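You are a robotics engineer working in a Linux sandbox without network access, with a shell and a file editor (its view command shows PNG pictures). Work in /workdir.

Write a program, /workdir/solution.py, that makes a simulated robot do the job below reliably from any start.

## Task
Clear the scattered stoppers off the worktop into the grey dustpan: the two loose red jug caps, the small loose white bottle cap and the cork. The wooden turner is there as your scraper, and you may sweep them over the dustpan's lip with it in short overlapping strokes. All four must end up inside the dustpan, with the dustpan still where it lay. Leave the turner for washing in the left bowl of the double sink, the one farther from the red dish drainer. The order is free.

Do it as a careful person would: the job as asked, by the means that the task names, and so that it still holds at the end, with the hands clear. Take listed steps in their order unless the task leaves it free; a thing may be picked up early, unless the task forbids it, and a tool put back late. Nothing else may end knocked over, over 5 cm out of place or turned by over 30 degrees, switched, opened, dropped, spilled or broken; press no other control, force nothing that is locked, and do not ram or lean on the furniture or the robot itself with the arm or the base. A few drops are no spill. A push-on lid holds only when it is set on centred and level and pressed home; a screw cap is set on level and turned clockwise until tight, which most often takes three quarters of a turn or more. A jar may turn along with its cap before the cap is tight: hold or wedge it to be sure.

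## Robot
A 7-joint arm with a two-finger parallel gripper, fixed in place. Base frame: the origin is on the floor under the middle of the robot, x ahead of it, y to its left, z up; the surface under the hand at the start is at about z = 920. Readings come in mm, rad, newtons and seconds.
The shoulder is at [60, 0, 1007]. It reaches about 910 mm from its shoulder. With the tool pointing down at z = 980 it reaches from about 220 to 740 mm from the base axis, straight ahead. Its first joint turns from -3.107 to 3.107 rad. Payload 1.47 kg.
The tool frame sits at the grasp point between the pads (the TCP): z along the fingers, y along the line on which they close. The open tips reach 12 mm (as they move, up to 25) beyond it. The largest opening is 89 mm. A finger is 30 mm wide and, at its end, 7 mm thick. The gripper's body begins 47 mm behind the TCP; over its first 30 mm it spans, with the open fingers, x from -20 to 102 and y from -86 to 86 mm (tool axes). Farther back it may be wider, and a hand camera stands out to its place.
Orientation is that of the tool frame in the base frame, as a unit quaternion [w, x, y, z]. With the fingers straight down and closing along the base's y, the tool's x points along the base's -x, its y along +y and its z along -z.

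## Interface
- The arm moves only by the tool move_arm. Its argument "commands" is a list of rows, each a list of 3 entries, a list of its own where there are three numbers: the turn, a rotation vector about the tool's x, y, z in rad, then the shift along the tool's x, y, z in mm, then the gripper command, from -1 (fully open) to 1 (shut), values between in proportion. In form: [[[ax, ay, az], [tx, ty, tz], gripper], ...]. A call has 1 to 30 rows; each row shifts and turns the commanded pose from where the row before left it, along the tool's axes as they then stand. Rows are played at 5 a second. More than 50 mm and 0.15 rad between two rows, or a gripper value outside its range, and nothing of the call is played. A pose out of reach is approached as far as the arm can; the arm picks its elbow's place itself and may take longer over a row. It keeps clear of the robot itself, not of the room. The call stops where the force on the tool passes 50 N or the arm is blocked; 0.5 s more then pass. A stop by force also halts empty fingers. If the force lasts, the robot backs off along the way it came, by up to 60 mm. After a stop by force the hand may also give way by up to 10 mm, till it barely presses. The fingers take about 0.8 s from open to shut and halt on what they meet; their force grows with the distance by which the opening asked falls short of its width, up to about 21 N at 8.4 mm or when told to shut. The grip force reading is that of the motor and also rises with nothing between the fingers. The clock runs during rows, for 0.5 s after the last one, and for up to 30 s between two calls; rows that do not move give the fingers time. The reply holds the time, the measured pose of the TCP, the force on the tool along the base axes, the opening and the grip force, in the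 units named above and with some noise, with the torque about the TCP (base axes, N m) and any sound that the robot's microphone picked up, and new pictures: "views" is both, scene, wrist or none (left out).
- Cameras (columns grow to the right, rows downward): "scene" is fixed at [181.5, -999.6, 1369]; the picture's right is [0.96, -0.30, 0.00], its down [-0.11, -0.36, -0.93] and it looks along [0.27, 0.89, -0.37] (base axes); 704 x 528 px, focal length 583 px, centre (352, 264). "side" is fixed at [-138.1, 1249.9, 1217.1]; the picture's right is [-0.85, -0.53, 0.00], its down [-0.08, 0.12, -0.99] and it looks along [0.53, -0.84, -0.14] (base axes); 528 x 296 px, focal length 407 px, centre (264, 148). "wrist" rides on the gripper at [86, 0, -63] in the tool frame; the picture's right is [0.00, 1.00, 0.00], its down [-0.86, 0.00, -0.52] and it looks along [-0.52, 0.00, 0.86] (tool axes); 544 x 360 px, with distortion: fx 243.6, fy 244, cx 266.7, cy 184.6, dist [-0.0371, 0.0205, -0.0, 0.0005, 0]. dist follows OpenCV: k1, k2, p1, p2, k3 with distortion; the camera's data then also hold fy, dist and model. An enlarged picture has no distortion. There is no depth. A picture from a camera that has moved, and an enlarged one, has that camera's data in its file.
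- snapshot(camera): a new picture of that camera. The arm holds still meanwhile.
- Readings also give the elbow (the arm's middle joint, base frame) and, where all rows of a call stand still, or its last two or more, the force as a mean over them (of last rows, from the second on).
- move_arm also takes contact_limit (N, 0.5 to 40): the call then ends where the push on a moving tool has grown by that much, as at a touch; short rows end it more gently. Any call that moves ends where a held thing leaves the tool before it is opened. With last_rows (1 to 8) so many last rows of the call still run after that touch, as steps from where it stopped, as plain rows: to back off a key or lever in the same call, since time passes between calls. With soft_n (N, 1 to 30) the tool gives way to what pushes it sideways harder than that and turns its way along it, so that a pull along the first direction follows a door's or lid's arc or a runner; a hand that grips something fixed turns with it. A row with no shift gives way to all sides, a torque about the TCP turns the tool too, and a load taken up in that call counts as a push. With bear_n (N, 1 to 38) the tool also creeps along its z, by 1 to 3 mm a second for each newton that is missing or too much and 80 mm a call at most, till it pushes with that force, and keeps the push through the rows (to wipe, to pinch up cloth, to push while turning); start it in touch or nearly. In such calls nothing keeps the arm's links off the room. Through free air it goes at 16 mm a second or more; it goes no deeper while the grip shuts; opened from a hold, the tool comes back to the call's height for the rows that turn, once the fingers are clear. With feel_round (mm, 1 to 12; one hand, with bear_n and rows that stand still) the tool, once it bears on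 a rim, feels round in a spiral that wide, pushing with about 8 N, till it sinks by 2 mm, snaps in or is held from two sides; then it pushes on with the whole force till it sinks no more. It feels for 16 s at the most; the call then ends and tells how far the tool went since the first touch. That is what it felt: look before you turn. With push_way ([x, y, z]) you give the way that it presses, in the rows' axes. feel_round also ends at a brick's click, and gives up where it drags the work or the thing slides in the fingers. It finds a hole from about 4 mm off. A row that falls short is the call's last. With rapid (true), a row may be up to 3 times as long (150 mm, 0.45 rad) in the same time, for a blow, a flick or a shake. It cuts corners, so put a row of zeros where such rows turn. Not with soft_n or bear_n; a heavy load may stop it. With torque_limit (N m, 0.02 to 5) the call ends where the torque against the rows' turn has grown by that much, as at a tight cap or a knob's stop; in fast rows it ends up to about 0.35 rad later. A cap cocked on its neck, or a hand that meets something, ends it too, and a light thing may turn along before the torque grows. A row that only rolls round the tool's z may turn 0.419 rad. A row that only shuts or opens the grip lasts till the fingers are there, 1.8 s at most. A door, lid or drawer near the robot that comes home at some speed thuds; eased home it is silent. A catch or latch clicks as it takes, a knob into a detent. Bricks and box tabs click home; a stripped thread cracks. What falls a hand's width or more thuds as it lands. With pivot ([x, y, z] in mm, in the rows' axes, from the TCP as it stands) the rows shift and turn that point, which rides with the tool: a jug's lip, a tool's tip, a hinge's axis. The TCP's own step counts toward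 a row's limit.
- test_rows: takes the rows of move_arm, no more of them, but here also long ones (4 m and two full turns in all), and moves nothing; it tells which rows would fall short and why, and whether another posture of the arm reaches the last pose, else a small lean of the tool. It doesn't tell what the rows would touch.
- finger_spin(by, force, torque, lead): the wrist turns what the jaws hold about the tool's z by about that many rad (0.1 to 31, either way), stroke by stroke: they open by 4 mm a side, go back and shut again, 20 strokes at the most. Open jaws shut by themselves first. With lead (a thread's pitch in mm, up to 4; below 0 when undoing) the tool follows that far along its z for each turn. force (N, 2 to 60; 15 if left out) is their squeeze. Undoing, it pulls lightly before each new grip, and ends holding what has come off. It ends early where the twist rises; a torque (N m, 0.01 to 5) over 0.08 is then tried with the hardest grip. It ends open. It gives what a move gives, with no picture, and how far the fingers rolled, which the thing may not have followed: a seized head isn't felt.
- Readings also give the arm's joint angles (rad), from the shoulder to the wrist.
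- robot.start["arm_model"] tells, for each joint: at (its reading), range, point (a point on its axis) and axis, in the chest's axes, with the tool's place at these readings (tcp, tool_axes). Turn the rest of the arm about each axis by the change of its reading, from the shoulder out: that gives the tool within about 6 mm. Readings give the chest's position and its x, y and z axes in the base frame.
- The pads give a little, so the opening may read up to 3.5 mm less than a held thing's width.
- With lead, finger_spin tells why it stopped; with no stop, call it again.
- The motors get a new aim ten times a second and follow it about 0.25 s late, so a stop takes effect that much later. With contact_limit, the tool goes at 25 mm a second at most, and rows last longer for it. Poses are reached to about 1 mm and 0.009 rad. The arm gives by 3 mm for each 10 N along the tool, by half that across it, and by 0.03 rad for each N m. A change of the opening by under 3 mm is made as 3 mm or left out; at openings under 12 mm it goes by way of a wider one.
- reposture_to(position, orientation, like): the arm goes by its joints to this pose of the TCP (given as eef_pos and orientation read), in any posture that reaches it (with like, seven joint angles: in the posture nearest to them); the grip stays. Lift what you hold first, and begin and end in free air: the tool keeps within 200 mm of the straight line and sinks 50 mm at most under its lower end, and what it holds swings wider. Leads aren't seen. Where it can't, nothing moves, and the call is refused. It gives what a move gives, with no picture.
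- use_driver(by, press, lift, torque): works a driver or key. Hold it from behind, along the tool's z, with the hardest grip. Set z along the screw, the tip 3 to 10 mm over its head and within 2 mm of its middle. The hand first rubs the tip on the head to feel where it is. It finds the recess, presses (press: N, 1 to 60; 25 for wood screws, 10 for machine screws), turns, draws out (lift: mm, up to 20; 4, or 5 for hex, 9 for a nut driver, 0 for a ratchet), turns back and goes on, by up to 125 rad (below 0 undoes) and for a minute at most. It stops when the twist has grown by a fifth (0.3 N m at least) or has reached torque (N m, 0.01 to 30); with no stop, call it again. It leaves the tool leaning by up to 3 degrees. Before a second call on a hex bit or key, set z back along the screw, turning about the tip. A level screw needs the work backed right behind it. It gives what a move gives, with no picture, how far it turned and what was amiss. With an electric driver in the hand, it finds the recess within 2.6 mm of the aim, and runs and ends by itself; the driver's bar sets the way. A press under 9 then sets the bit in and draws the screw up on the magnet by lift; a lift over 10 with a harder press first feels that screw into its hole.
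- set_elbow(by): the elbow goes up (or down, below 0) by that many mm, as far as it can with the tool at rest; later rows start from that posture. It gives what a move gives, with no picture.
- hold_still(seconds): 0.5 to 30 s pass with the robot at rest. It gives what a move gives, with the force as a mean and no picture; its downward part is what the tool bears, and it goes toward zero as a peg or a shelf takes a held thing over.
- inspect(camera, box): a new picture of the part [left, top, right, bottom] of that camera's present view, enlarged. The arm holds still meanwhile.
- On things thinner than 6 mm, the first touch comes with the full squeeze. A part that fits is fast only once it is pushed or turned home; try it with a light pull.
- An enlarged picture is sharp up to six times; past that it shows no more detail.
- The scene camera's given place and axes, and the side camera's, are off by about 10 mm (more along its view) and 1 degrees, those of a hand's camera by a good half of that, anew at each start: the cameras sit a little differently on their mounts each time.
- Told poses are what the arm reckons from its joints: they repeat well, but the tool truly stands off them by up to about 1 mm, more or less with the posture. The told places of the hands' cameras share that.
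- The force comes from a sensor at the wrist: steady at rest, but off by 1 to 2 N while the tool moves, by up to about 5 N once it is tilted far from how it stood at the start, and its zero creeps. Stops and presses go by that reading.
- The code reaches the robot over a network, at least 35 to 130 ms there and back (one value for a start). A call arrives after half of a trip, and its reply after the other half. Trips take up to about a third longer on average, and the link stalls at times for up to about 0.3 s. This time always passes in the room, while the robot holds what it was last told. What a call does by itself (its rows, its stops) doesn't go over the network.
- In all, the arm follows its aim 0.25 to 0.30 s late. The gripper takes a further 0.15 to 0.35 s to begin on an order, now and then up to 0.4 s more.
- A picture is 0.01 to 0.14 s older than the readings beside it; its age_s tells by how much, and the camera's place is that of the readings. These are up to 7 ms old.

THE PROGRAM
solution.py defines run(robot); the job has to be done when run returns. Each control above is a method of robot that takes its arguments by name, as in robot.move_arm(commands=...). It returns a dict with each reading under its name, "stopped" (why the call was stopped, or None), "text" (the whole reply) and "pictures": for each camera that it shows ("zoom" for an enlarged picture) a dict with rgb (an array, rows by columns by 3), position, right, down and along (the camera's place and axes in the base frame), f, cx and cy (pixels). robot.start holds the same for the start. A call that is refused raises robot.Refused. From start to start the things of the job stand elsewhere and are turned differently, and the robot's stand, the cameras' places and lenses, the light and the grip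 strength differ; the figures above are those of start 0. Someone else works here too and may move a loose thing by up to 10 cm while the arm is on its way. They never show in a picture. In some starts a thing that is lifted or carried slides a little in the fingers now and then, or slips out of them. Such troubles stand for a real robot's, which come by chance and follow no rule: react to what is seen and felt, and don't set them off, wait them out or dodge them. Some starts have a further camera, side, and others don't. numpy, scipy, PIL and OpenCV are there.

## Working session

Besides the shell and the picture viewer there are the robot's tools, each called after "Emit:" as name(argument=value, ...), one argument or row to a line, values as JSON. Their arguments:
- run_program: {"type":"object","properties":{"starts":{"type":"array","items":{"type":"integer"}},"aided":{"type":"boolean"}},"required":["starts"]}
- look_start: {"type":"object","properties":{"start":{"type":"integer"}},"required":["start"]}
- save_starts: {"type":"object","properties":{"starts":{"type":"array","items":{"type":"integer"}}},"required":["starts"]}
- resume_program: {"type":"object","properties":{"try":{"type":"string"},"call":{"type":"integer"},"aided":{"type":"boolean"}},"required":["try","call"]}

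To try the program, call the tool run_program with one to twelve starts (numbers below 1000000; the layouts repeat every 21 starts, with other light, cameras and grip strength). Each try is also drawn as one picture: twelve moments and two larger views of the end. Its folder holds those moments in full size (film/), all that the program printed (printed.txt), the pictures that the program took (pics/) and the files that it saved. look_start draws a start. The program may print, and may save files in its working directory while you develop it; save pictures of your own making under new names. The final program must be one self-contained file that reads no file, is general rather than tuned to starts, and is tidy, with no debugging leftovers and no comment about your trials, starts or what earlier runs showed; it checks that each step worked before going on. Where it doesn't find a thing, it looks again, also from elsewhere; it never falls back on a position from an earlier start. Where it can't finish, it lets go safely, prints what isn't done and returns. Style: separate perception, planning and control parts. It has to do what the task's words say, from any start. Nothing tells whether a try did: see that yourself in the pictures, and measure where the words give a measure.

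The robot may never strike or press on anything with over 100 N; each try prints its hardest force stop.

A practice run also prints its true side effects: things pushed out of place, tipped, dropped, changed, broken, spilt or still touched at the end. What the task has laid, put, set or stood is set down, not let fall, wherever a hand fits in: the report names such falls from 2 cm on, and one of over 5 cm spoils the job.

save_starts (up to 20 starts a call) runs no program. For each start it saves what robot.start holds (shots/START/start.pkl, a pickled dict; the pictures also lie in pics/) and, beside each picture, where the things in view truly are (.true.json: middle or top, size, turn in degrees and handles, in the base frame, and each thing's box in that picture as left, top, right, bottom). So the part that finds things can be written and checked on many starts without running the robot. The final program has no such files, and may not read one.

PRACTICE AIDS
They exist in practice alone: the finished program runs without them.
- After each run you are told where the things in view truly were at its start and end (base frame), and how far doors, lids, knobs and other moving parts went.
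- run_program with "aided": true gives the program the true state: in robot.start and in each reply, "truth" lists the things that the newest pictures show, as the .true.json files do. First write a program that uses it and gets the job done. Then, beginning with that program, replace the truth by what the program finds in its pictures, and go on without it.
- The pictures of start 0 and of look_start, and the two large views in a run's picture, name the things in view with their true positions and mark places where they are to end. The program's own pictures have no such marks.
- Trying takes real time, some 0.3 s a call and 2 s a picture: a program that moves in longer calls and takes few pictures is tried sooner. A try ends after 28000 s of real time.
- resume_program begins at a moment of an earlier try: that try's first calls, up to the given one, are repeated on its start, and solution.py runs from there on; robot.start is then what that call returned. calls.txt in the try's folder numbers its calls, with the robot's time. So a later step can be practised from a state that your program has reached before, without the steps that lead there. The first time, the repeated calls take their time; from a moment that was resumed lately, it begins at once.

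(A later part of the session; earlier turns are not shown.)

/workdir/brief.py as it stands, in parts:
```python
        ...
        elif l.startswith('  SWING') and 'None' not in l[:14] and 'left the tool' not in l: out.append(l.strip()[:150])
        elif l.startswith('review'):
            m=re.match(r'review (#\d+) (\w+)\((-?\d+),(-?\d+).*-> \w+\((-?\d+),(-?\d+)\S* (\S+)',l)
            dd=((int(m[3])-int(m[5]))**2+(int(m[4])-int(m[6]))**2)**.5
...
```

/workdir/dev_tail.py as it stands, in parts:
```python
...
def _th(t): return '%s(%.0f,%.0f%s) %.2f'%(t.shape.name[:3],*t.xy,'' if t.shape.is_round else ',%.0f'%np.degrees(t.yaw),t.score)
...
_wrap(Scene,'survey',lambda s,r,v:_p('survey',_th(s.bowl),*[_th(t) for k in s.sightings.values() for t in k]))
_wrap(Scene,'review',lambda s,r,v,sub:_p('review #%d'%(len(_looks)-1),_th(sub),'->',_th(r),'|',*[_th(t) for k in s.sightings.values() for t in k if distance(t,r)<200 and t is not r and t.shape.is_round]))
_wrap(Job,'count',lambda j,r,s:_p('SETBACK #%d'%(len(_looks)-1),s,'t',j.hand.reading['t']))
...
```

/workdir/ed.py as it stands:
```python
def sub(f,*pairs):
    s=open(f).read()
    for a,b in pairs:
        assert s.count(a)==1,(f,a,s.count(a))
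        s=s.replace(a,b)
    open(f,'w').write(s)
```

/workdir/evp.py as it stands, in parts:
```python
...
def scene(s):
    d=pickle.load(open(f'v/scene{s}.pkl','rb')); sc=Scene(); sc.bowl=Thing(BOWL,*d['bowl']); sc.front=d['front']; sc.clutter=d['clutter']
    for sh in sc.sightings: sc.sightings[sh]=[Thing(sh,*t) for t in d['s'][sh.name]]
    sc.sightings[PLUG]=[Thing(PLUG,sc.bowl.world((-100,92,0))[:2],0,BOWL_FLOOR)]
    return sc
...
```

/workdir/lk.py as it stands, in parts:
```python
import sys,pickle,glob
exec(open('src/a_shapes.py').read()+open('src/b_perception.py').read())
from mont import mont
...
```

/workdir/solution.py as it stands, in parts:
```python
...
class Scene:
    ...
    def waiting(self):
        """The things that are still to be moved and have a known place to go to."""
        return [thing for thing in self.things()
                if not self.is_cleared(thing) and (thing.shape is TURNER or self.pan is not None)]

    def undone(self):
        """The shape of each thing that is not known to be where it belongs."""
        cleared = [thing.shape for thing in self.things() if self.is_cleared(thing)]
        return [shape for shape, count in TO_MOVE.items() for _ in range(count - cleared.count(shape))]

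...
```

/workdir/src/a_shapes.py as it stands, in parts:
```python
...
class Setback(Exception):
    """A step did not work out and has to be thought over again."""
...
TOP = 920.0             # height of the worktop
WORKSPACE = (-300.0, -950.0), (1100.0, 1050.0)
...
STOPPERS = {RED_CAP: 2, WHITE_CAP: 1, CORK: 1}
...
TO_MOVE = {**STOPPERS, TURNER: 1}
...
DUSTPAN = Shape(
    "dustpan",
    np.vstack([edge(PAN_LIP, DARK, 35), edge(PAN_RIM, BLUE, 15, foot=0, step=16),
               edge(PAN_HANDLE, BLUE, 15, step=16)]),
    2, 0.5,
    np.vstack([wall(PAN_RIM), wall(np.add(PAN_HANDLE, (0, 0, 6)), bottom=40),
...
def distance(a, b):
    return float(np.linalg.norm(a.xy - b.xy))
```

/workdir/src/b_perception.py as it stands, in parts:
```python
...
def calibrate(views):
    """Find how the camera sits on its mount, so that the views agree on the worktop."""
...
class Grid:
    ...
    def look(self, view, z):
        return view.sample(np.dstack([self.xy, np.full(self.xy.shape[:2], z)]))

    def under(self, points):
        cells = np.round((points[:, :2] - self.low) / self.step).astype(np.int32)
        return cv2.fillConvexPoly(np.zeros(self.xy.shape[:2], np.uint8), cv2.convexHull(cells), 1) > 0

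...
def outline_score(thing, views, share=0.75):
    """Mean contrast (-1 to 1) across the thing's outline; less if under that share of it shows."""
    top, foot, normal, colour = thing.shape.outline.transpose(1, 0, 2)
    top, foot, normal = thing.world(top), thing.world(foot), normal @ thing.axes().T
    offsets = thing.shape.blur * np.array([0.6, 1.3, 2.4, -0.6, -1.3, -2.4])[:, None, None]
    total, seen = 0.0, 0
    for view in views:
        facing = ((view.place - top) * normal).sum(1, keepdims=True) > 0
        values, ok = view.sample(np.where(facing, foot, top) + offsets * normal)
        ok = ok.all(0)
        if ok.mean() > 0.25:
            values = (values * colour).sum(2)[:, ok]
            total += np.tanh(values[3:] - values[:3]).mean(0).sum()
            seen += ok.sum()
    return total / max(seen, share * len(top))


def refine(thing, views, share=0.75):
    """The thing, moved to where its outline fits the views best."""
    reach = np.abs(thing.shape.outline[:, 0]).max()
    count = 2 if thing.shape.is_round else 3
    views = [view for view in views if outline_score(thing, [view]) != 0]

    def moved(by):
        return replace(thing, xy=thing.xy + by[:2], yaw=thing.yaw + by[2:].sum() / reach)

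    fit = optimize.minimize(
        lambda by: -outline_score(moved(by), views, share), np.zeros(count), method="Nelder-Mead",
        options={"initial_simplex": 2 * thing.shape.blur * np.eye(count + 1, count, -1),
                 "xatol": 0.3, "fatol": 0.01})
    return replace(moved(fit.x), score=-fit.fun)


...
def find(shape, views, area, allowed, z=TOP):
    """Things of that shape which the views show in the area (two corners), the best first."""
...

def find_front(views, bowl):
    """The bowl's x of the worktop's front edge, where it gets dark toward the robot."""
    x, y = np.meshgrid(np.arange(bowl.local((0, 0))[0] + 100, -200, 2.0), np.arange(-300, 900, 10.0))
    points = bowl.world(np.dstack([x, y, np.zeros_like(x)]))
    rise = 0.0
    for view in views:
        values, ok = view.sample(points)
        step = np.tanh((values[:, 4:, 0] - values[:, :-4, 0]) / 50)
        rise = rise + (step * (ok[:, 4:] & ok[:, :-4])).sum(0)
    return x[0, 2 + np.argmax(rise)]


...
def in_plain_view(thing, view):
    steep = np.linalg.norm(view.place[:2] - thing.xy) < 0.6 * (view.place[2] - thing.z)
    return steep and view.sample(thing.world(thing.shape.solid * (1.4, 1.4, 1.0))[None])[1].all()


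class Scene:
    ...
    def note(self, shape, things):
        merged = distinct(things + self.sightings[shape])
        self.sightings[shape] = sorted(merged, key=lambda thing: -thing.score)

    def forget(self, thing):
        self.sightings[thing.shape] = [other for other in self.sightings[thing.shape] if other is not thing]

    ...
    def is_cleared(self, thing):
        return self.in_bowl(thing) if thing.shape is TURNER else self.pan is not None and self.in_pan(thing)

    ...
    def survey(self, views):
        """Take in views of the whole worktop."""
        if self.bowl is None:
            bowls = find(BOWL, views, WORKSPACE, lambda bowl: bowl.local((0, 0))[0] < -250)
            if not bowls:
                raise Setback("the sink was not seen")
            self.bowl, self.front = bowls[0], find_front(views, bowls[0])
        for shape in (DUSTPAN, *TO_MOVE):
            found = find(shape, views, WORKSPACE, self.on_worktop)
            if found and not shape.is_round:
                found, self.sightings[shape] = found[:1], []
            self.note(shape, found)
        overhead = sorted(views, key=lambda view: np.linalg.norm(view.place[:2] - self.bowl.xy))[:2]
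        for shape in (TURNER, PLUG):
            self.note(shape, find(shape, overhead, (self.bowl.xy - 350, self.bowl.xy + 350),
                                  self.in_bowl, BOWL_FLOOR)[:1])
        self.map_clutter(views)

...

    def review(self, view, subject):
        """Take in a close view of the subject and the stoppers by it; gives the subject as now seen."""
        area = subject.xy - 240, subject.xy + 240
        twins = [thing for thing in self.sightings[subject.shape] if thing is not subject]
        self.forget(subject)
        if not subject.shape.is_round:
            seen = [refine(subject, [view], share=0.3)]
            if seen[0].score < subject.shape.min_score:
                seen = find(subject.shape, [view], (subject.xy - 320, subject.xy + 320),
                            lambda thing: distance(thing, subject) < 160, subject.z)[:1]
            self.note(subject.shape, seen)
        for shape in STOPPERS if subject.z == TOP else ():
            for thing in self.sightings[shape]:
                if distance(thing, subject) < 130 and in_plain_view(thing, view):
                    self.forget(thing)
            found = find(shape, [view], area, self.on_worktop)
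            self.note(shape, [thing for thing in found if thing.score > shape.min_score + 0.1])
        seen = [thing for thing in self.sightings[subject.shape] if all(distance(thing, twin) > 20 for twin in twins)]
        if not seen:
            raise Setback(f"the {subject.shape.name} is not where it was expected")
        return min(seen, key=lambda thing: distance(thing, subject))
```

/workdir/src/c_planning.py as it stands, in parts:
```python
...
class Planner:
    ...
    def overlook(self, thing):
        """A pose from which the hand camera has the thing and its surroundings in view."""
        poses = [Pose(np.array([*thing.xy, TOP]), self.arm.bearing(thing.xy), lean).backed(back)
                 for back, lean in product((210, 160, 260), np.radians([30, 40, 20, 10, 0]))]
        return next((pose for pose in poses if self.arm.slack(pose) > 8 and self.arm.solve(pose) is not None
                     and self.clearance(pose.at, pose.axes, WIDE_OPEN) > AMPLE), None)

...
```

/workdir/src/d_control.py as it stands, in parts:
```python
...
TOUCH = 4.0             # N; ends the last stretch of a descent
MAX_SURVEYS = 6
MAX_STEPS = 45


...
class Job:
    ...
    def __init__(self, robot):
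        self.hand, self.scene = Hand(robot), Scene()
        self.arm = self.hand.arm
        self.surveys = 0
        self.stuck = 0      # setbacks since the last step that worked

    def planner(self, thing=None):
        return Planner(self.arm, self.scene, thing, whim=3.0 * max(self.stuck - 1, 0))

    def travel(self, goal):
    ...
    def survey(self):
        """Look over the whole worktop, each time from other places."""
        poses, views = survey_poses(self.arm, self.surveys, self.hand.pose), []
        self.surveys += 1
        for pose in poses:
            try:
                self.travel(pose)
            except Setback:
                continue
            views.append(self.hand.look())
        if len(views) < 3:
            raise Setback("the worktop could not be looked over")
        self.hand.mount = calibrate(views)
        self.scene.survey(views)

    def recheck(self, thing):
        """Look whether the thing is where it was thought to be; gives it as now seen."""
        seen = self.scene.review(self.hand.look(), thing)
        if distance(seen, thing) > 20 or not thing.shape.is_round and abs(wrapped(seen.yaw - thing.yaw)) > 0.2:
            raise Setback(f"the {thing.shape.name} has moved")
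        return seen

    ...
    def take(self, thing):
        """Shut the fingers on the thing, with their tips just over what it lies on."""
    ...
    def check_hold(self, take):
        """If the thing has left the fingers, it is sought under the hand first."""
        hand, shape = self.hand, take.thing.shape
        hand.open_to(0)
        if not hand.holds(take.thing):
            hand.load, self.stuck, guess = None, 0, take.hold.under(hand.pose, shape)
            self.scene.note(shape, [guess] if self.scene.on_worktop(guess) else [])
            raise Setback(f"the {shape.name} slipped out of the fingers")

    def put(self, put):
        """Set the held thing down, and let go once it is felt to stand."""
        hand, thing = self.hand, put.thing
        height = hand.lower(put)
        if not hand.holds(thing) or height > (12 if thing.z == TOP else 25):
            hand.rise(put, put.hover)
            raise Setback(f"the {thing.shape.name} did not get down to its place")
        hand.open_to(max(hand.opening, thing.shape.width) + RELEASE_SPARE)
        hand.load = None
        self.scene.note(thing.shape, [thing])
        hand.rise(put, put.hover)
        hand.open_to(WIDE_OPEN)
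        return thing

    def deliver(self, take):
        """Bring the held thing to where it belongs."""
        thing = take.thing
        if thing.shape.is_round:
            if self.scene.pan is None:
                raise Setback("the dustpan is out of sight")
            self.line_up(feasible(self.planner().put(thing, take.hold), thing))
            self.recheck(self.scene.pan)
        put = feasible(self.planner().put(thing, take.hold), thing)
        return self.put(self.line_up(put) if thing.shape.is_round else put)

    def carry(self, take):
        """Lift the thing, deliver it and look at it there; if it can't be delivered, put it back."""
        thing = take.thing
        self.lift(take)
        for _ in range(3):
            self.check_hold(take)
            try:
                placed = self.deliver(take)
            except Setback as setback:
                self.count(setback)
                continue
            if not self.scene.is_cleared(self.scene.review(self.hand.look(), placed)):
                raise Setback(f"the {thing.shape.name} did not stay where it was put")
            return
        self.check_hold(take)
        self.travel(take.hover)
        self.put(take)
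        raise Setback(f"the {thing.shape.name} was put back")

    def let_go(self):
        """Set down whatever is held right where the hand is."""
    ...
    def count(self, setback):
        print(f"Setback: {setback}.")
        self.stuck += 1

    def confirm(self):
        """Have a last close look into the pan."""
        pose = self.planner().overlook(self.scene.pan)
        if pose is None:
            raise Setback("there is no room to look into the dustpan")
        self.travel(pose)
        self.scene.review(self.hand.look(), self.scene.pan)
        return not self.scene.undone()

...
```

```bash
cd /workdir && export OMP_NUM_THREADS=1 && cp -r src src_v2 && cat > p1.py <<'EOF'
from ed import sub
sub('src/b_perception.py',
("        if ok.mean() > 0.25:\n","        if ok.mean() > share / 3:\n"),
("    views = [view for view in views if outline_score(thing, [view]) != 0]\n",
 "    views = [view for view in views if outline_score(thing, [view], share) != 0]\n"),
('''def find_front(views, bowl):''',
'''def find_again(thing, view):
    """A large thing as a close view shows it, in a list that is empty if it is not there."""
    fit = refine(thing, [view], share=0.3)
    if fit.score >= thing.shape.min_score:
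        return [fit]
    if outline_score(thing, [view], share=0.1) >= thing.shape.min_score:
        return [thing]      # the little that shows of it is where it was
    return find(thing.shape, [view], (thing.xy - 320, thing.xy + 320),
                lambda other: distance(other, thing) < 160, thing.z)[:1]


def find_front(views, bowl):'''),
('''        for shape in (DUSTPAN, *TO_MOVE):
            found = find(shape, views, WORKSPACE, self.on_worktop)
            if found and not shape.is_round:
                found, self.sightings[shape] = found[:1], []
            self.note(shape, found)
''','''        for shape in (DUSTPAN, *TO_MOVE):
            found = find(shape, views, WORKSPACE, self.on_worktop)
            self.sightings[shape] = [replace(thing, score=0.0) for thing in self.sightings[shape]]
            if found and not shape.is_round:
                found, self.sightings[shape] = found[:1], []
            self.note(shape, found)
'''))
s=open('src/b_perception.py').read()
s=s[:s.index('    def review(self, view, subject):')]+'''    def review(self, view, subject):
        """Take in a close view of the subject and the stoppers by it; gives it as now seen, or None."""
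        twins = [thing for thing in self.sightings[subject.shape] if thing is not subject]
        if subject.shape is not DUSTPAN:
            self.forget(subject)
        if subject.z == TOP:
            self.review_stoppers(view, subject)
        if subject.shape.is_round:
            seen = [thing for thing in self.sightings[subject.shape]
                    if all(distance(thing, twin) > 20 for twin in twins)]
        else:
            seen = find_again(subject, view)
            self.note(subject.shape, seen)
        return min(seen, key=lambda thing: distance(thing, subject), default=None)

    def review_stoppers(self, view, subject):
        for shape in STOPPERS:
            for thing in self.sightings[shape]:
                if distance(thing, subject) < 130 and in_plain_view(thing, view):
                    self.forget(thing)
            found = find(shape, [view], (subject.xy - 240, subject.xy + 240), self.on_worktop)
            self.note(shape, [thing for thing in found if thing.score > shape.min_score + 0.1])
'''
open('src/b_perception.py','w').write(s)
sub('src/d_control.py',
('''        self.surveys = 0
        self.stuck = 0      # setbacks since the last step that worked
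''','''        self.surveys = 0
        self.stuck = 0      # steps that failed since the last one that worked
        self.setbacks = 0   # likewise, but with those that were met within a step
'''),
("whim=3.0 * max(self.stuck - 1, 0))","whim=3.0 * np.clip(self.setbacks - 1, 0, 4))"),
('''        self.hand.mount = calibrate(views)
''','''        if self.scene.bowl is None:
            self.hand.mount = calibrate(views)
'''),
('''    def recheck(self, thing):
        """Look whether the thing is where it was thought to be; gives it as now seen."""
        seen = self.scene.review(self.hand.look(), thing)
''','''    def locate(self, thing):
        """The thing as it is now seen, from here or else from higher up."""
        seen = self.scene.review(self.hand.look(), thing)
        if seen is None and (pose := self.planner().overlook(thing)):
            self.travel(pose)
            seen = self.scene.review(self.hand.look(), thing)
        if seen is None:
            raise Setback(f"the {thing.shape.name} is not where it was expected")
        return seen

    def recheck(self, thing):
        """Look whether the thing is where it was thought to be; gives it as now seen."""
        seen = self.locate(thing)
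'''),
("            hand.load, self.stuck, guess = None, 0, take.hold.under(hand.pose, shape)\n",
 "            hand.load, guess = None, take.hold.under(hand.pose, shape)\n"),
("height > (12 if thing.z == TOP else 25):","height > 25:"),
('''            if self.scene.pan is None:
                raise Setback("the dustpan is out of sight")
''',''),
("            if not self.scene.is_cleared(self.scene.review(self.hand.look(), placed)):","            if not self.scene.is_cleared(self.locate(placed)):"),
('''        print(f"Setback: {setback}.")
        self.stuck += 1
''','''        print(f"Setback: {setback}.")
        self.setbacks += 1
'''),
('''        self.scene.review(self.hand.look(), self.scene.pan)
        return not''','''        self.locate(self.scene.pan)
        return not'''),
('''(take)
                    self.stuck = 0
''','''(take)
                    self.stuck = self.setbacks = 0
'''),
('''                self.count(setback)
                self.let_go()
''','''                self.count(setback)
                self.stuck += 1
                self.let_go()
'''))
sub('dev_tail.py',("_th(sub),'->',_th(r),'|',*[_th(t) for k in s.sightings.values() for t in k if distance(t,r)<200 and t is not r and t.shape.is_round]))",
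"_th(sub),'->',_th(r) if r else 'NONE','|',*[_th(t) for k in s.sightings.values() for t in k if distance(t,sub)<200 and t is not r and t.shape.is_round]))"))
sub('brief.py',("        elif l.startswith('review'):\n","        elif l.startswith('review') and 'NONE' in l: out.append('(%s NONE)'%l[7:15].strip())\n        elif l.startswith('review'):\n"))
EOF
python p1.py && sed -n '/def work/,/def finish/p' src/d_control.py
```

```text
    def work(self):
        hand, scene = self.hand, self.scene
        for _ in range(MAX_STEPS):
            waiting = scene.waiting()
            try:
                if hand.grip > -1:
                    hand.open_to(WIDE_OPEN)
                if self.stuck < 2 * len(waiting):
                    take = self.take(waiting[self.stuck // 2])
                    (self.shift if scene.needs_shift(take.thing) else self.carry)(take)
                    self.stuck = self.setbacks = 0
                elif not scene.undone():
                    if self.confirm():
                        return
                elif self.surveys < MAX_SURVEYS:
                    self.stuck = 0
                    self.survey()
                else:
                    return
            except Setback as setback:
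                self.count(setback)
                self.stuck += 1
                self.let_go()

    def finish(self):
```

```bash
cd /workdir && export OMP_NUM_THREADS=1 && cat > p2.py <<'EOF'
from ed import sub
sub('src/d_control.py',
("MAX_SURVEYS = 6\nMAX_STEPS = 45\n","TRIES = 3               # at one thing, before the next has its turn\nMAX_SURVEYS = 6\nMAX_STEPS = 60\n"),
('''                if self.stuck < 2 * len(waiting):
                    take = self.take(waiting[self.stuck // 2])
''','''                if self.stuck < TRIES * len(waiting):
                    take = self.take(waiting[self.stuck // TRIES])
'''),
("                elif not scene.undone():\n","                elif self.stuck < TRIES and not scene.undone():\n"))
EOF
python p2.py && cat src/*.py dev_tail.py > solution.py && python -c "import solution" ; rm -f out.txt
```

```text
(no output)
```

Emit:
run_program(
  starts=[5,7,9,10,12,13,14,15],
)

```text
start 5: the program ran to its end; ended at 231 s after 140 calls; force stops 0; side effects: none; picture: runs/022_start5/film.png
truly, at the start (base frame, mm): lid middle [170.0, 453.0, 927.0], turned -45.0 degrees; dustpan middle [27.0, 718.0, 952.0], turned 141.0 degrees; lid middle [297.0, 481.0, 927.0], turned -45.0 degrees; lid middle [233.0, 361.0, 928.0], turned -45.0 degrees; bottle cork middle [402.0, 557.0, 935.0], turned 87.0 degrees; wooden turner middle [460.0, 375.0, 923.0], turned -54.0 degrees; left sink bowl top [722.0, 187.0, 705.0], turned -45.0 degrees; cutlery cupboard right drawer middle [235.0, 499.0, 765.0], slid to 0.0 (shut 0.0, open 420.0)
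truly, at the end (base frame, mm): lid middle [-13.0, 773.0, 931.0], turned -26.0 degrees; dustpan middle [27.0, 718.0, 952.0], turned 141.0 degrees; lid middle [-51.0, 706.0, 931.0], turned -9.0 degrees; lid middle [23.0, 817.0, 932.0], turned 8.0 degrees; bottle cork middle [-13.0, 675.0, 938.0], turned 165.0 degrees; wooden turner middle [692.0, 184.0, 708.0], turned 1.0 degrees; left sink bowl top [722.0, 187.0, 705.0], turned -45.0 degrees
truly, parts that move: cutlery cupboard right drawer slides from 0 (shut) to 420 (open) mm: 0 at the start, 0 to 0 on the way, 0 at the end; tap spout turns from 0 (shut) to 80 (open) degrees: 0 at the start, 0 to 0 on the way, 0 at the end; sink cupboard left door turns from 0 (shut) to 105 (open) degrees: 0 at the start, 0 to 0 on the way, 0 at the end; tap lever turns from 0 (shut) to 28 (open) degrees: 0 at the start, 0 to 0 on the way, 0 at the end
Done: the stoppers are in the dustpan and the turner is in the left sink bowl.

start 7: the program ran to its end; ended at 233 s after 141 calls; force stops 0; side effects: none; picture: runs/022_start7/film.png
truly, at the start (base frame, mm): lid middle [170.0, 453.0, 927.0], turned -45.0 degrees; dustpan middle [12.0, 728.0, 952.0], turned -104.0 degrees; lid middle [297.0, 481.0, 927.0], turned -45.0 degrees; lid middle [233.0, 361.0, 928.0], turned -45.0 degrees; bottle cork middle [105.0, 491.0, 935.0], turned 105.0 degrees; wooden turner middle [541.0, 448.0, 923.0], turned 134.0 degrees; left sink bowl top [722.0, 187.0, 705.0], turned -45.0 degrees
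truly, at the end (base frame, mm): lid middle [32.0, 657.0, 931.0], turned -56.0 degrees; dustpan middle [12.0, 728.0, 952.0], turned -104.0 degrees; lid middle [-48.0, 663.0, 931.0], turned 35.0 degrees; lid middle [47.0, 711.0, 931.0], turned -31.0 degrees; bottle cork middle [-52.0, 713.0, 939.0], turned 122.0 degrees; wooden turner middle [706.0, 169.0, 708.0], turned -179.0 degrees; left sink bowl top [722.0, 187.0, 705.0], turned -45.0 degrees
truly, parts that move: cutlery cupboard right drawer slides from 0 (shut) to 420 (open) mm: 0 at the start, 0 to 0 on the way, 0 at the end; cutlery cupboard left drawer slides from 0 (shut) to 420 (open) mm: 0 at the start, 0 to 0 on the way, 0 at the end; tap spout turns from 0 (shut) to 80 (open) degrees: 0 at the start, 0 to 0 on the way, 0 at the end; tap lever turns from 0 (shut) to 28 (open) degrees: 0 at the start, 0 to 0 on the way, 0 at the end
Done: the stoppers are in the dustpan and the turner is in the left sink bowl.

start 9: the program ran to its end; ended at 240 s after 146 calls; force stops 0; side effects: none; picture: runs/022_start9/film.png
truly, at the start (base frame, mm): lid middle [390.0, 250.0, 927.0], turned -90.0 degrees; dustpan middle [339.0, 559.0, 952.0], turned 90.0 degrees; lid middle [500.0, 180.0, 927.0], turned -90.0 degrees; lid middle [370.0, 140.0, 928.0], turned -90.0 degrees; bottle cork middle [678.0, 72.0, 935.0], turned -47.0 degrees; wooden turner middle [389.0, 55.0, 923.0], turned -95.0 degrees
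truly, at the end (base frame, mm): lid middle [301.0, 624.0, 931.0], turned -59.0 degrees; dustpan middle [339.0, 559.0, 952.0], turned 90.0 degrees; lid middle [377.0, 577.0, 931.0], turned -10.0 degrees; lid middle [300.0, 562.0, 931.0], turned -27.0 degrees; bottle cork middle [379.0, 636.0, 939.0], turned 10.0 degrees; wooden turner middle [575.0, -329.0, 708.0], turned -46.0 degrees
truly, parts that move: tap spout turns from 0 (shut) to 80 (open) degrees: 0 at the start, 0 to 0 on the way, 0 at the end; tap lever turns from 0 (shut) to 28 (open) degrees: 0 at the start, 0 to 0 on the way, 0 at the end
Done: the stoppers are in the dustpan and the turner is in the left sink bowl.

start 10: the program ran to its end; ended at 216 s after 142 calls; force stops 0; side effects: none; picture: runs/022_start10/film.png
truly, at the start (base frame, mm): lid middle [440.0, 200.0, 927.0], turned -90.0 degrees; dustpan middle [424.0, 518.0, 952.0], turned 91.0 degrees; lid middle [550.0, 130.0, 927.0], turned -90.0 degrees; lid middle [420.0, 90.0, 928.0], turned -90.0 degrees; bottle cork middle [702.0, 395.0, 935.0], turned -7.0 degrees; wooden turner middle [608.0, -105.0, 923.0], turned -129.0 degrees; left sink bowl top [642.0, -379.0, 705.0], turned -90.0 degrees
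truly, at the end (base frame, mm): lid middle [386.0, 583.0, 931.0], turned -57.0 degrees; dustpan middle [424.0, 518.0, 952.0], turned 91.0 degrees; lid middle [462.0, 538.0, 931.0], turned -31.0 degrees; lid middle [385.0, 520.0, 931.0], turned -5.0 degrees; bottle cork middle [460.0, 597.0, 939.0], turned 36.0 degrees; wooden turner middle [604.0, -357.0, 708.0], turned -46.0 degrees; left sink bowl top [642.0, -379.0, 705.0], turned -90.0 degrees
truly, parts that move: cutlery cupboard right drawer slides from 0 (shut) to 420 (open) mm: 0 at the start, 0 to 0 on the way, 0 at the end; cutlery cupboard left drawer slides from 0 (shut) to 420 (open) mm: 0 at the start, 0 to 0 on the way, 0 at the end; spray bottle trigger turns from 0 (shut) to 20 (open) degrees: -0 at the start, -0 to -0 on the way, -0 at the end; tap spout turns from 0 (shut) to 80 (open) degrees: 0 at the start, 0 to 0 on the way, 0 at the end; sink cupboard left door turns from 0 (shut) to 105 (open) degrees: 0 at the start, 0 to 0 on the way, 0 at the end
Done: the stoppers are in the dustpan and the turner is in the left sink bowl.

start 12: the program ran to its end; ended at 229 s after 147 calls; force stops 0; side effects: none; picture: runs/022_start12/film.png
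truly, at the start (base frame, mm): lid middle [390.0, 250.0, 927.0], turned -90.0 degrees; dustpan middle [450.0, 533.0, 952.0], turned 124.0 degrees; lid middle [500.0, 180.0, 927.0], turned -90.0 degrees; lid middle [370.0, 140.0, 928.0], turned -90.0 degrees; bottle cork middle [681.0, 320.0, 935.0], turned -28.0 degrees; wooden turner middle [391.0, -29.0, 923.0], turned -97.0 degrees; left sink bowl top [593.0, -329.0, 705.0], turned -90.0 degrees; dish liquid bottle middle [683.0, -58.0, 1044.0], turned -172.0 degrees
truly, at the end (base frame, mm): lid middle [380.0, 565.0, 931.0], turned -68.0 degrees; dustpan middle [450.0, 533.0, 952.0], turned 124.0 degrees; lid middle [419.0, 512.0, 930.0], turned 23.0 degrees; lid middle [443.0, 608.0, 932.0], turned -56.0 degrees; bottle cork middle [498.0, 603.0, 939.0], turned -41.0 degrees; wooden turner middle [573.0, -327.0, 708.0], turned -46.0 degrees; left sink bowl top [593.0, -329.0, 705.0], turned -90.0 degrees
truly, parts that move: cutlery cupboard right drawer slides from 0 (shut) to 420 (open) mm: 0 at the start, 0 to 0 on the way, 0 at the end; tap spout turns from 0 (shut) to 80 (open) degrees: 0 at the start, 0 to 0 on the way, 0 at the end; tap lever turns from 0 (shut) to 28 (open) degrees: 0 at the start, 0 to 0 on the way, 0 at the end
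Done: the stoppers are in the dustpan and the turner is in the left sink bowl.

start 13: the program ran to its end; ended at 217 s after 136 calls; force stops 0; side effects: none; picture: runs/022_start13/film.png
truly, at the start (base frame, mm): lid middle [170.0, 453.0, 927.0], turned -45.0 degrees; dustpan middle [-29.0, 705.0, 952.0], turned -46.0 degrees; lid middle [297.0, 481.0, 927.0], turned -45.0 degrees; lid middle [233.0, 361.0, 928.0], turned -45.0 degrees; bottle cork middle [413.0, 546.0, 935.0], turned 37.0 degrees; wooden turner middle [423.0, 275.0, 923.0], turned -50.0 degrees; left sink bowl top [722.0, 187.0, 705.0], turned -45.0 degrees
truly, at the end (base frame, mm): lid middle [-12.0, 634.0, 931.0], turned -26.0 degrees; dustpan middle [-29.0, 705.0, 952.0], turned -46.0 degrees; lid middle [37.0, 663.0, 931.0], turned -55.0 degrees; lid middle [31.0, 722.0, 932.0], turned -17.0 degrees; bottle cork middle [-68.0, 660.0, 938.0], turned 122.0 degrees; wooden turner middle [689.0, 185.0, 708.0], turned 0.0 degrees; left sink bowl top [722.0, 187.0, 705.0], turned -45.0 degrees
truly, parts that move: tap spout turns from 0 (shut) to 80 (open) degrees: 0 at the start, 0 to 0 on the way, 0 at the end; tap lever turns from 0 (shut) to 28 (open) degrees: 0 at the start, 0 to 0 on the way, 0 at the end
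Done: the stoppers are in the dustpan and the turner is in the left sink bowl.

start 14: the program ran to its end; ended at 220 s after 142 calls; force stops 0; side effects: none; picture: runs/022_start14/film.png
truly, at the start (base frame, mm): lid middle [170.0, 453.0, 927.0], turned -45.0 degrees; dustpan middle [96.0, 688.0, 952.0], turned 39.0 degrees; lid middle [297.0, 481.0, 927.0], turned -45.0 degrees; lid middle [233.0, 361.0, 928.0], turned -45.0 degrees; bottle cork middle [221.0, 568.0, 935.0], turned -87.0 degrees; wooden turner middle [439.0, 316.0, 923.0], turned 127.0 degrees; left sink bowl top [722.0, 187.0, 705.0], turned -45.0 degrees
truly, at the end (base frame, mm): lid middle [179.0, 653.0, 931.0], turned -3.0 degrees; dustpan middle [96.0, 688.0, 952.0], turned 39.0 degrees; lid middle [162.0, 711.0, 931.0], turned -26.0 degrees; lid middle [126.0, 757.0, 932.0], turned -4.0 degrees; bottle cork middle [86.0, 728.0, 939.0], turned -142.0 degrees; wooden turner middle [706.0, 170.0, 708.0], turned -180.0 degrees; left sink bowl top [722.0, 187.0, 705.0], turned -45.0 degrees
truly, parts that move: tap spout turns from 0 (shut) to 80 (open) degrees: 0 at the start, 0 to 0 on the way, 0 at the end
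Done: the stoppers are in the dustpan and the turner is in the left sink bowl.

start 15: the program ran to its end; ended at 265 s after 157 calls; force stops 0; side effects: none; picture: runs/022_start15/film.png
truly, at the start (base frame, mm): lid middle [170.0, 453.0, 927.0], turned -45.0 degrees; dustpan middle [-13.0, 765.0, 952.0], turned 36.0 degrees; lid middle [297.0, 481.0, 927.0], turned -45.0 degrees; lid middle [233.0, 361.0, 928.0], turned -45.0 degrees; bottle cork middle [239.0, 603.0, 935.0], turned 40.0 degrees; wooden turner middle [479.0, 433.0, 923.0], turned -128.0 degrees; left sink bowl top [722.0, 187.0, 705.0], turned -45.0 degrees
truly, at the end (base frame, mm): lid middle [64.0, 769.0, 931.0], turned -34.0 degrees; dustpan middle [-13.0, 765.0, 952.0], turned 36.0 degrees; lid middle [38.0, 825.0, 931.0], turned -16.0 degrees; lid middle [53.0, 719.0, 932.0], turned -19.0 degrees; bottle cork middle [1.0, 775.0, 939.0], turned 117.0 degrees; wooden turner middle [707.0, 170.0, 708.0], turned 179.0 degrees; left sink bowl top [722.0, 187.0, 705.0], turned -45.0 degrees
truly, parts that move: tap spout turns from 0 (shut) to 80 (open) degrees: 0 at the start, 0 to 0 on the way, 0 at the end; tap lever turns from 0 (shut) to 28 (open) degrees: 0 at the start, 0 to 0 on the way, 0 at the end
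Setback: the fingers did not get round the cork.
Setback: the cork has moved.
Done: the stoppers are in the dustpan and the turner is in the left sink bowl.
```

Emit:
run_program(
  starts=[16,17,18,19,20,43,44,45],
)

```text
start 16: the program ran to its end; ended at 292 s after 181 calls; force stops 0; side effects: none; picture: runs/023_start16/film.png
truly, at the start (base frame, mm): lid middle [170.0, 453.0, 927.0], turned -45.0 degrees; dustpan middle [13.0, 683.0, 952.0], turned -98.0 degrees; lid middle [297.0, 481.0, 927.0], turned -45.0 degrees; lid middle [233.0, 361.0, 928.0], turned -45.0 degrees; bottle cork middle [266.0, 405.0, 935.0], turned 21.0 degrees; wooden turner middle [516.0, 375.0, 923.0], turned -76.0 degrees; left sink bowl top [722.0, 187.0, 705.0], turned -45.0 degrees
truly, at the end (base frame, mm): lid middle [43.0, 612.0, 931.0], turned 10.0 degrees; dustpan middle [13.0, 683.0, 952.0], turned -98.0 degrees; lid middle [-34.0, 625.0, 931.0], turned -9.0 degrees; lid middle [65.0, 659.0, 932.0], turned -59.0 degrees; bottle cork middle [-46.0, 675.0, 939.0], turned 56.0 degrees; wooden turner middle [696.0, 156.0, 708.0], turned 0.0 degrees; left sink bowl top [722.0, 187.0, 705.0], turned -45.0 degrees
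truly, parts that move: cutlery cupboard right drawer slides from 0 (shut) to 420 (open) mm: 0 at the start, 0 to 0 on the way, 0 at the end; tap spout turns from 0 (shut) to 80 (open) degrees: 0 at the start, 0 to 0 on the way, 0 at the end; sink cupboard left door turns from 0 (shut) to 105 (open) degrees: 0 at the start, 0 to 0 on the way, 0 at the end; tap lever turns from 0 (shut) to 28 (open) degrees: 0 at the start, 0 to 0 on the way, 0 at the end
Setback: the fingers did not get round the turner.
Setback: the fingers did not get round the turner.
Setback: the fingers did not get round the turner.
Done: the stoppers are in the dustpan and the turner is in the left sink bowl.

start 17: the program ran to its end; ended at 230 s after 144 calls; force stops 0; side effects: none; picture: runs/023_start17/film.png
truly, at the start (base frame, mm): lid middle [594.0, -28.0, 927.0], turned -135.0 degrees; dustpan middle [801.0, 157.0, 952.0], turned 164.0 degrees; lid middle [622.0, -156.0, 927.0], turned -135.0 degrees; lid middle [502.0, -92.0, 928.0], turned -135.0 degrees; bottle cork middle [740.0, -267.0, 935.0], turned -145.0 degrees; wooden turner middle [402.0, -219.0, 923.0], turned -97.0 degrees; left sink bowl top [328.0, -581.0, 705.0], turned -135.0 degrees
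truly, at the end (base frame, mm): lid middle [712.0, 125.0, 931.0], turned -101.0 degrees; dustpan middle [801.0, 157.0, 952.0], turned 164.0 degrees; lid middle [748.0, 213.0, 931.0], turned -103.0 degrees; lid middle [762.0, 131.0, 932.0], turned -113.0 degrees; bottle cork middle [802.0, 218.0, 939.0], turned -106.0 degrees; wooden turner middle [317.0, -566.0, 708.0], turned -90.0 degrees; left sink bowl top [328.0, -581.0, 705.0], turned -135.0 degrees
truly, parts that move: cutlery cupboard right drawer slides from 0 (shut) to 420 (open) mm: 0 at the start, 0 to 0 on the way, 0 at the end; cutlery cupboard left drawer slides from 0 (shut) to 420 (open) mm: 0 at the start, 0 to 0 on the way, 0 at the end; spray bottle trigger turns from 0 (shut) to 20 (open) degrees: -0 at the start, -0 to -0 on the way, -0 at the end; tap spout turns from 0 (shut) to 80 (open) degrees: 0 at the start, 0 to 0 on the way, 0 at the end; tap lever turns from 0 (shut) to 28 (open) degrees: 0 at the start, 0 to 0 on the way, 0 at the end
Done: the stoppers are in the dustpan and the turner is in the left sink bowl.

start 18: the program ran to its end; ended at 244 s after 149 calls; force stops 0; side effects: none; picture: runs/023_start18/film.png
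truly, at the start (base frame, mm): lid middle [390.0, 250.0, 927.0], turned -90.0 degrees; dustpan middle [440.0, 506.0, 952.0], turned -122.0 degrees; lid middle [500.0, 180.0, 927.0], turned -90.0 degrees; lid middle [370.0, 140.0, 928.0], turned -90.0 degrees; bottle cork middle [668.0, 378.0, 935.0], turned 26.0 degrees; wooden turner middle [443.0, -50.0, 923.0], turned -64.0 degrees; left sink bowl top [592.0, -329.0, 705.0], turned -90.0 degrees
truly, at the end (base frame, mm): lid middle [436.0, 430.0, 931.0], turned -78.0 degrees; dustpan middle [440.0, 506.0, 952.0], turned -122.0 degrees; lid middle [375.0, 469.0, 931.0], turned -117.0 degrees; lid middle [466.0, 476.0, 931.0], turned -65.0 degrees; bottle cork middle [379.0, 522.0, 939.0], turned 72.0 degrees; wooden turner middle [575.0, -326.0, 708.0], turned -46.0 degrees
truly, parts that move: spray bottle trigger turns from 0 (shut) to 20 (open) degrees: -0 at the start, -0 to -0 on the way, -0 at the end; cutlery cupboard right drawer slides from 0 (shut) to 420 (open) mm: 0 at the start, 0 to 0 on the way, 0 at the end; cutlery cupboard left drawer slides from 0 (shut) to 420 (open) mm: 0 at the start, 0 to 0 on the way, 0 at the end; tap spout turns from 0 (shut) to 80 (open) degrees: 0 at the start, 0 to 0 on the way, 0 at the end; tap lever turns from 0 (shut) to 28 (open) degrees: 0 at the start, 0 to 0 on the way, 0 at the end
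Setback: the turner has moved.
Done: the stoppers are in the dustpan and the turner is in the left sink bowl.

start 19: the program ran to its end; ended at 239 s after 152 calls; force stops 0; side effects: none; picture: runs/023_start19/film.png
truly, at the start (base frame, mm): lid middle [440.0, 250.0, 927.0], turned -90.0 degrees; dustpan middle [465.0, 643.0, 952.0], turned -79.0 degrees; lid middle [550.0, 180.0, 927.0], turned -90.0 degrees; lid middle [420.0, 140.0, 928.0], turned -90.0 degrees; bottle cork middle [662.0, 275.0, 935.0], turned 34.0 degrees; wooden turner middle [491.0, -24.0, 923.0], turned -120.0 degrees; left sink bowl top [642.0, -329.0, 705.0], turned -90.0 degrees
truly, at the end (base frame, mm): lid middle [431.0, 556.0, 931.0], turned -68.0 degrees; dustpan middle [465.0, 643.0, 952.0], turned -79.0 degrees; lid middle [501.0, 572.0, 931.0], turned -40.0 degrees; lid middle [438.0, 605.0, 932.0], turned -22.0 degrees; bottle cork middle [531.0, 614.0, 939.0], turned 62.0 degrees; wooden turner middle [622.0, -328.0, 708.0], turned -45.0 degrees; left sink bowl top [642.0, -329.0, 705.0], turned -90.0 degrees
truly, parts that move: tap spout turns from 0 (shut) to 80 (open) degrees: 0 at the start, 0 to 0 on the way, 0 at the end; tap lever turns from 0 (shut) to 28 (open) degrees: 0 at the start, 0 to 0 on the way, 0 at the end
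Setback: the arm did not get through: the held thing left the tool; the commanded pose is now the measured one.
Setback: the red cap slipped out of the fingers.
Done: the stoppers are in the dustpan and the turner is in the left sink bowl.

start 20: the program ran to its end; ended at 262 s after 160 calls; force stops 0; side effects: none; picture: runs/023_start20/film.png
truly, at the start (base frame, mm): lid middle [523.0, -99.0, 927.0], turned -135.0 degrees; dustpan middle [780.0, 76.0, 952.0], turned 119.0 degrees; lid middle [552.0, -226.0, 927.0], turned -135.0 degrees; lid middle [431.0, -163.0, 928.0], turned -135.0 degrees; bottle cork middle [530.0, -168.0, 935.0], turned 60.0 degrees; wooden turner middle [312.0, -325.0, 923.0], turned -131.0 degrees; left sink bowl top [257.0, -651.0, 705.0], turned -135.0 degrees
truly, at the end (base frame, mm): lid middle [717.0, 117.0, 931.0], turned -83.0 degrees; dustpan middle [780.0, 76.0, 952.0], turned 119.0 degrees; lid middle [746.0, 64.0, 930.0], turned -150.0 degrees; lid middle [757.0, 154.0, 932.0], turned -79.0 degrees; bottle cork middle [810.0, 141.0, 939.0], turned 88.0 degrees; wooden turner middle [261.0, -622.0, 708.0], turned -90.0 degrees
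truly, parts that move: cutlery cupboard right drawer slides from 0 (shut) to 420 (open) mm: 0 at the start, 0 to 0 on the way, 0 at the end; cutlery cupboard left drawer slides from 0 (shut) to 420 (open) mm: 0 at the start, 0 to 0 on the way, 0 at the end; spray bottle trigger turns from 0 (shut) to 20 (open) degrees: -0 at the start, -0 to -0 on the way, -0 at the end; tap spout turns from 0 (shut) to 80 (open) degrees: 0 at the start, 0 to 0 on the way, 0 at the end; tap lever turns from 0 (shut) to 28 (open) degrees: 0 at the start, 0 to 0 on the way, 0 at the end
Setback: the fingers did not get round the cork.
Setback: the cork has moved.
Done: the stoppers are in the dustpan and the turner is in the left sink bowl.

start 43: the program ran to its end; ended at 236 s after 138 calls; force stops 0; side effects: none; picture: runs/023_start43/film.png
truly, at the start (base frame, mm): lid middle [134.0, 488.0, 927.0], turned -45.0 degrees; dustpan middle [15.0, 728.0, 952.0], turned 30.0 degrees; lid middle [261.0, 516.0, 927.0], turned -45.0 degrees; lid middle [198.0, 396.0, 928.0], turned -45.0 degrees; bottle cork middle [66.0, 466.0, 935.0], turned -44.0 degrees; wooden turner middle [498.0, 448.0, 923.0], turned 114.0 degrees; left sink bowl top [687.0, 222.0, 705.0], turned -45.0 degrees
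truly, at the end (base frame, mm): lid middle [78.0, 716.0, 931.0], turned 0.0 degrees; dustpan middle [15.0, 728.0, 952.0], turned 30.0 degrees; lid middle [38.0, 768.0, 931.0], turned -9.0 degrees; lid middle [51.0, 817.0, 932.0], turned 5.0 degrees; bottle cork middle [36.0, 675.0, 938.0], turned -103.0 degrees; wooden turner middle [682.0, 223.0, 708.0], turned -180.0 degrees; left sink bowl top [687.0, 222.0, 705.0], turned -45.0 degrees
truly, parts that move: cutlery cupboard right drawer slides from 0 (shut) to 420 (open) mm: 0 at the start, 0 to 0 on the way, 0 at the end; cutlery cupboard left drawer slides from 0 (shut) to 420 (open) mm: 0 at the start, 0 to 0 on the way, 0 at the end; tap spout turns from 0 (shut) to 80 (open) degrees: 0 at the start, 0 to 0 on the way, 0 at the end; tap lever turns from 0 (shut) to 28 (open) degrees: 0 at the start, 0 to 0 on the way, 0 at the end; sink cupboard left door turns from 0 (shut) to 105 (open) degrees: 0 at the start, 0 to 0 on the way, 0 at the end
Setback: the arm did not get through: the held thing left the tool; the commanded pose is now the measured one.
Setback: the red cap slipped out of the fingers.
Done: the stoppers are in the dustpan and the turner is in the left sink bowl.

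start 44: the program ran to its end; ended at 237 s after 148 calls; force stops 0; side effects: none; picture: runs/023_start44/film.png
truly, at the start (base frame, mm): lid middle [440.0, 200.0, 927.0], turned -90.0 degrees; dustpan middle [517.0, 556.0, 952.0], turned 152.0 degrees; lid middle [550.0, 130.0, 927.0], turned -90.0 degrees; lid middle [420.0, 90.0, 928.0], turned -90.0 degrees; bottle cork middle [549.0, 62.0, 935.0], turned -163.0 degrees; wooden turner middle [529.0, -64.0, 923.0], turned -116.0 degrees; left sink bowl top [643.0, -379.0, 705.0], turned -90.0 degrees
truly, at the end (base frame, mm): lid middle [432.0, 535.0, 931.0], turned -62.0 degrees; dustpan middle [517.0, 556.0, 952.0], turned 152.0 degrees; lid middle [460.0, 588.0, 931.0], turned -79.0 degrees; lid middle [482.0, 509.0, 931.0], turned -133.0 degrees; bottle cork middle [487.0, 639.0, 939.0], turned -114.0 degrees; wooden turner middle [603.0, -360.0, 708.0], turned -46.0 degrees; left sink bowl top [643.0, -379.0, 705.0], turned -90.0 degrees
truly, parts that move: cutlery cupboard right drawer slides from 0 (shut) to 420 (open) mm: 0 at the start, 0 to 0 on the way, 0 at the end; cutlery cupboard left drawer slides from 0 (shut) to 420 (open) mm: 0 at the start, 0 to 0 on the way, 0 at the end; spray bottle trigger turns from 0 (shut) to 20 (open) degrees: -0 at the start, -0 to -0 on the way, -0 at the end; tap spout turns from 0 (shut) to 80 (open) degrees: 0 at the start, 0 to 0 on the way, 0 at the end; sink cupboard left door turns from 0 (shut) to 105 (open) degrees: 0 at the start, 0 to 0 on the way, 0 at the end; tap lever turns from 0 (shut) to 28 (open) degrees: 0 at the start, 0 to 0 on the way, 0 at the end
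Done: the stoppers are in the dustpan and the turner is in the left sink bowl.

start 45: the program ran to its end; ended at 226 s after 140 calls; force stops 0; side effects: none; picture: runs/023_start45/film.png
truly, at the start (base frame, mm): lid middle [523.0, -99.0, 927.0], turned -135.0 degrees; dustpan middle [775.0, 156.0, 952.0], turned -147.0 degrees; lid middle [552.0, -226.0, 927.0], turned -135.0 degrees; lid middle [431.0, -163.0, 928.0], turned -135.0 degrees; bottle cork middle [497.0, -184.0, 935.0], turned 139.0 degrees; wooden turner middle [538.0, -398.0, 923.0], turned -38.0 degrees; left sink bowl top [257.0, -651.0, 705.0], turned -135.0 degrees
truly, at the end (base frame, mm): lid middle [702.0, 149.0, 931.0], turned -131.0 degrees; dustpan middle [775.0, 156.0, 952.0], turned -147.0 degrees; lid middle [743.0, 90.0, 931.0], turned -123.0 degrees; lid middle [726.0, 195.0, 932.0], turned -54.0 degrees; bottle cork middle [793.0, 101.0, 939.0], turned 170.0 degrees; wooden turner middle [258.0, -621.0, 708.0], turned -90.0 degrees; left sink bowl top [257.0, -651.0, 705.0], turned -135.0 degrees
truly, parts that move: cutlery cupboard right drawer slides from 0 (shut) to 420 (open) mm: 0 at the start, 0 to 0 on the way, 0 at the end; cutlery cupboard left drawer slides from 0 (shut) to 420 (open) mm: 0 at the start, 0 to 0 on the way, 0 at the end; spray bottle trigger turns from 0 (shut) to 20 (open) degrees: -0 at the start, -0 to -0 on the way, -0 at the end; tap spout turns from 0 (shut) to 80 (open) degrees: 0 at the start, 0 to 0 on the way, 0 at the end; tap lever turns from 0 (shut) to 28 (open) degrees: 0 at the start, 0 to 0 on the way, 0 at the end
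Done: the stoppers are in the dustpan and the turner is in the left sink bowl.
```

```bash
cd /workdir && python brief.py 022; echo; python brief.py 023
```

```text
start5 SURVEY r/L10/lee16/h3.4/w44.8 r/L20/lee15/h3.8/w44.8 w/L35/lee13/h3.6/w31.5 c/L10/lee12/h3.3/w23.1 t/L0/lee16/h-0.1/w19.6
start7 SURVEY r/L0/lee16/h3.9/w43.9 r/L0/lee14/h3.7/w43.9 w/L10/lee16/h2.9/w31.3 (#21 dus d1 0.54) c/L10/lee14/h4.0/w23.2 t/L0/lee16/h-0.4/w20.0
start9 SURVEY r/L0/lee15/h3.8/w43.9 r/L0/lee16/h3.7/w44.9 w/L0/lee16/h4.2/w31.6 c/L10/lee16/h4.4/w23.5 t/L0/lee16/h-0.2/w19.7
start10 SURVEY r/L0/lee16/h3.9/w44.7 r/L0/lee13/h3.8/w43.9 (#18 dus d3 0.56) w/L0/lee16/h3.8/w31.2 c/L20/lee16/h4.0/w23.1 t/L0/lee16/h0.0/w19.5
start12 SURVEY r/L0/lee16/h4.0/w44.1 (#15 dus d3 0.58) r/L0/lee13/h3.8/w44.7 w/L10/lee16/h3.6/w31.6 c/L20/lee14/h4.2/w23.5 t/L0/lee16/h-0.2/w19.7
start13 SURVEY r/L0/lee16/h3.4/w44.8 r/L0/lee16/h3.3/w44.5 w/L10/lee14/h3.7/w31.2 c/L10/lee15/h3.5/w23.2 t/L0/lee16/h-0.9/w19.8
start14 SURVEY r/L0/lee16/h3.4/w44.8 r/L10/lee16/h3.9/w44.8 w/L20/lee16/h4.2/w31.1 c/L20/lee14/h3.1/w23.2 t/L0/lee16/h-0.4/w19.6
start15 SURVEY r/L20/lee16/h4.9/w44.5 r/L35/lee16/h5.1/w44.5 w/L10/lee7/h5.4/w31.1 TAKE:c h-1.5 [#20 the fingers did not get round the cork t 163.6] (#21 cor d70 0.95) [#21 the cork has moved t 165.0] TAKE:c h-1.4 c/L30/lee6/h4.3/w23.6 TAKE:t h-1.2 t/L0/lee16/h0.6/w19.6

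start16 SURVEY r/L0/lee16/h3.9/w44.5 r/L0/lee16/h3.9/w44.8 w/L10/lee15/h3.5/w31.2 c/L10/lee16/h2.9/w23.6 TAKE:t h4.6 [#23 the fingers did not get round the turner t 172.7] (#24 tur d9 0.56) TAKE:t h4.6 [#24 the fingers did not get round the turner t 182.9] (#25 tur d16 0.64) TAKE:t h4.5 [#25 the fingers did not get round the turner t 194.2] SURVEY t/L0/lee16/h-0.4/w19.8
start17 SURVEY r/L0/lee16/h3.4/w44.3 r/L10/lee16/h3.3/w44.8 w/L10/lee16/h3.2/w31.3 c/L20/lee15/h2.6/w23.2 t/L0/lee16/h-0.8/w19.7
start18 SURVEY r/L0/lee16/h3.4/w44.0 r/L0/lee16/h3.3/w44.8 w/L0/lee16/h3.0/w31.6 (#21 dus d6 0.76) c/L10/lee16/h2.9/w23.6 (#24 tur d60 0.83) [#24 the turner has moved t 184.9] t/L0/lee16/h-1.0/w19.6
start19 SURVEY (#12 dus d6 0.73) r/L0/lee16/h3.8/w44.5 [#14 the held thing left the tool t 90.5] [#14 the red cap slipped out of the fingers t 91.3] w/L10/lee16/h3.2/w31.1 c/L20/lee16/h4.1/w23.2 TAKE:r h4.1 t/L0/lee16/h-0.4/w20.0
start20 SURVEY r/L0/lee15/h3.2/w44.8 r/L10/lee15/h2.7/w44.8 w/L10/lee16/h3.1/w31.6 [#20 the fingers did not get round the cork t 161.6] (#21 cor d66 0.97) [#21 the cork has moved t 163.2] c/L20/lee16/h2.8/w23.2 t/L0/lee16/h-0.9/w19.6
start43 SURVEY [#11 the held thing left the tool t 68.6] [#11 the red cap slipped out of the fingers t 69.4] r/L20/lee11/h3.6/w44.5 w/L30/lee11/h3.6/w31.5 c/L0/lee8/h4.2/w23.2 t/L0/lee16/h-0.5/w19.8
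start44 SURVEY r/L0/lee16/h4.3/w44.8 r/L10/lee16/h3.9/w44.8 w/L10/lee14/h3.7/w31.2 c/L20/lee16/h3.7/w23.2 t/L0/lee16/h0.1/w19.5
start45 SURVEY r/L0/lee16/h3.8/w44.5 r/L10/lee16/h3.8/w44.8 (#18 dus d7 0.70) w/L10/lee14/h4.1/w31.7 c/L20/lee16/h4.0/w23.2 t/L0/lee16/h-0.3/w19.5
```

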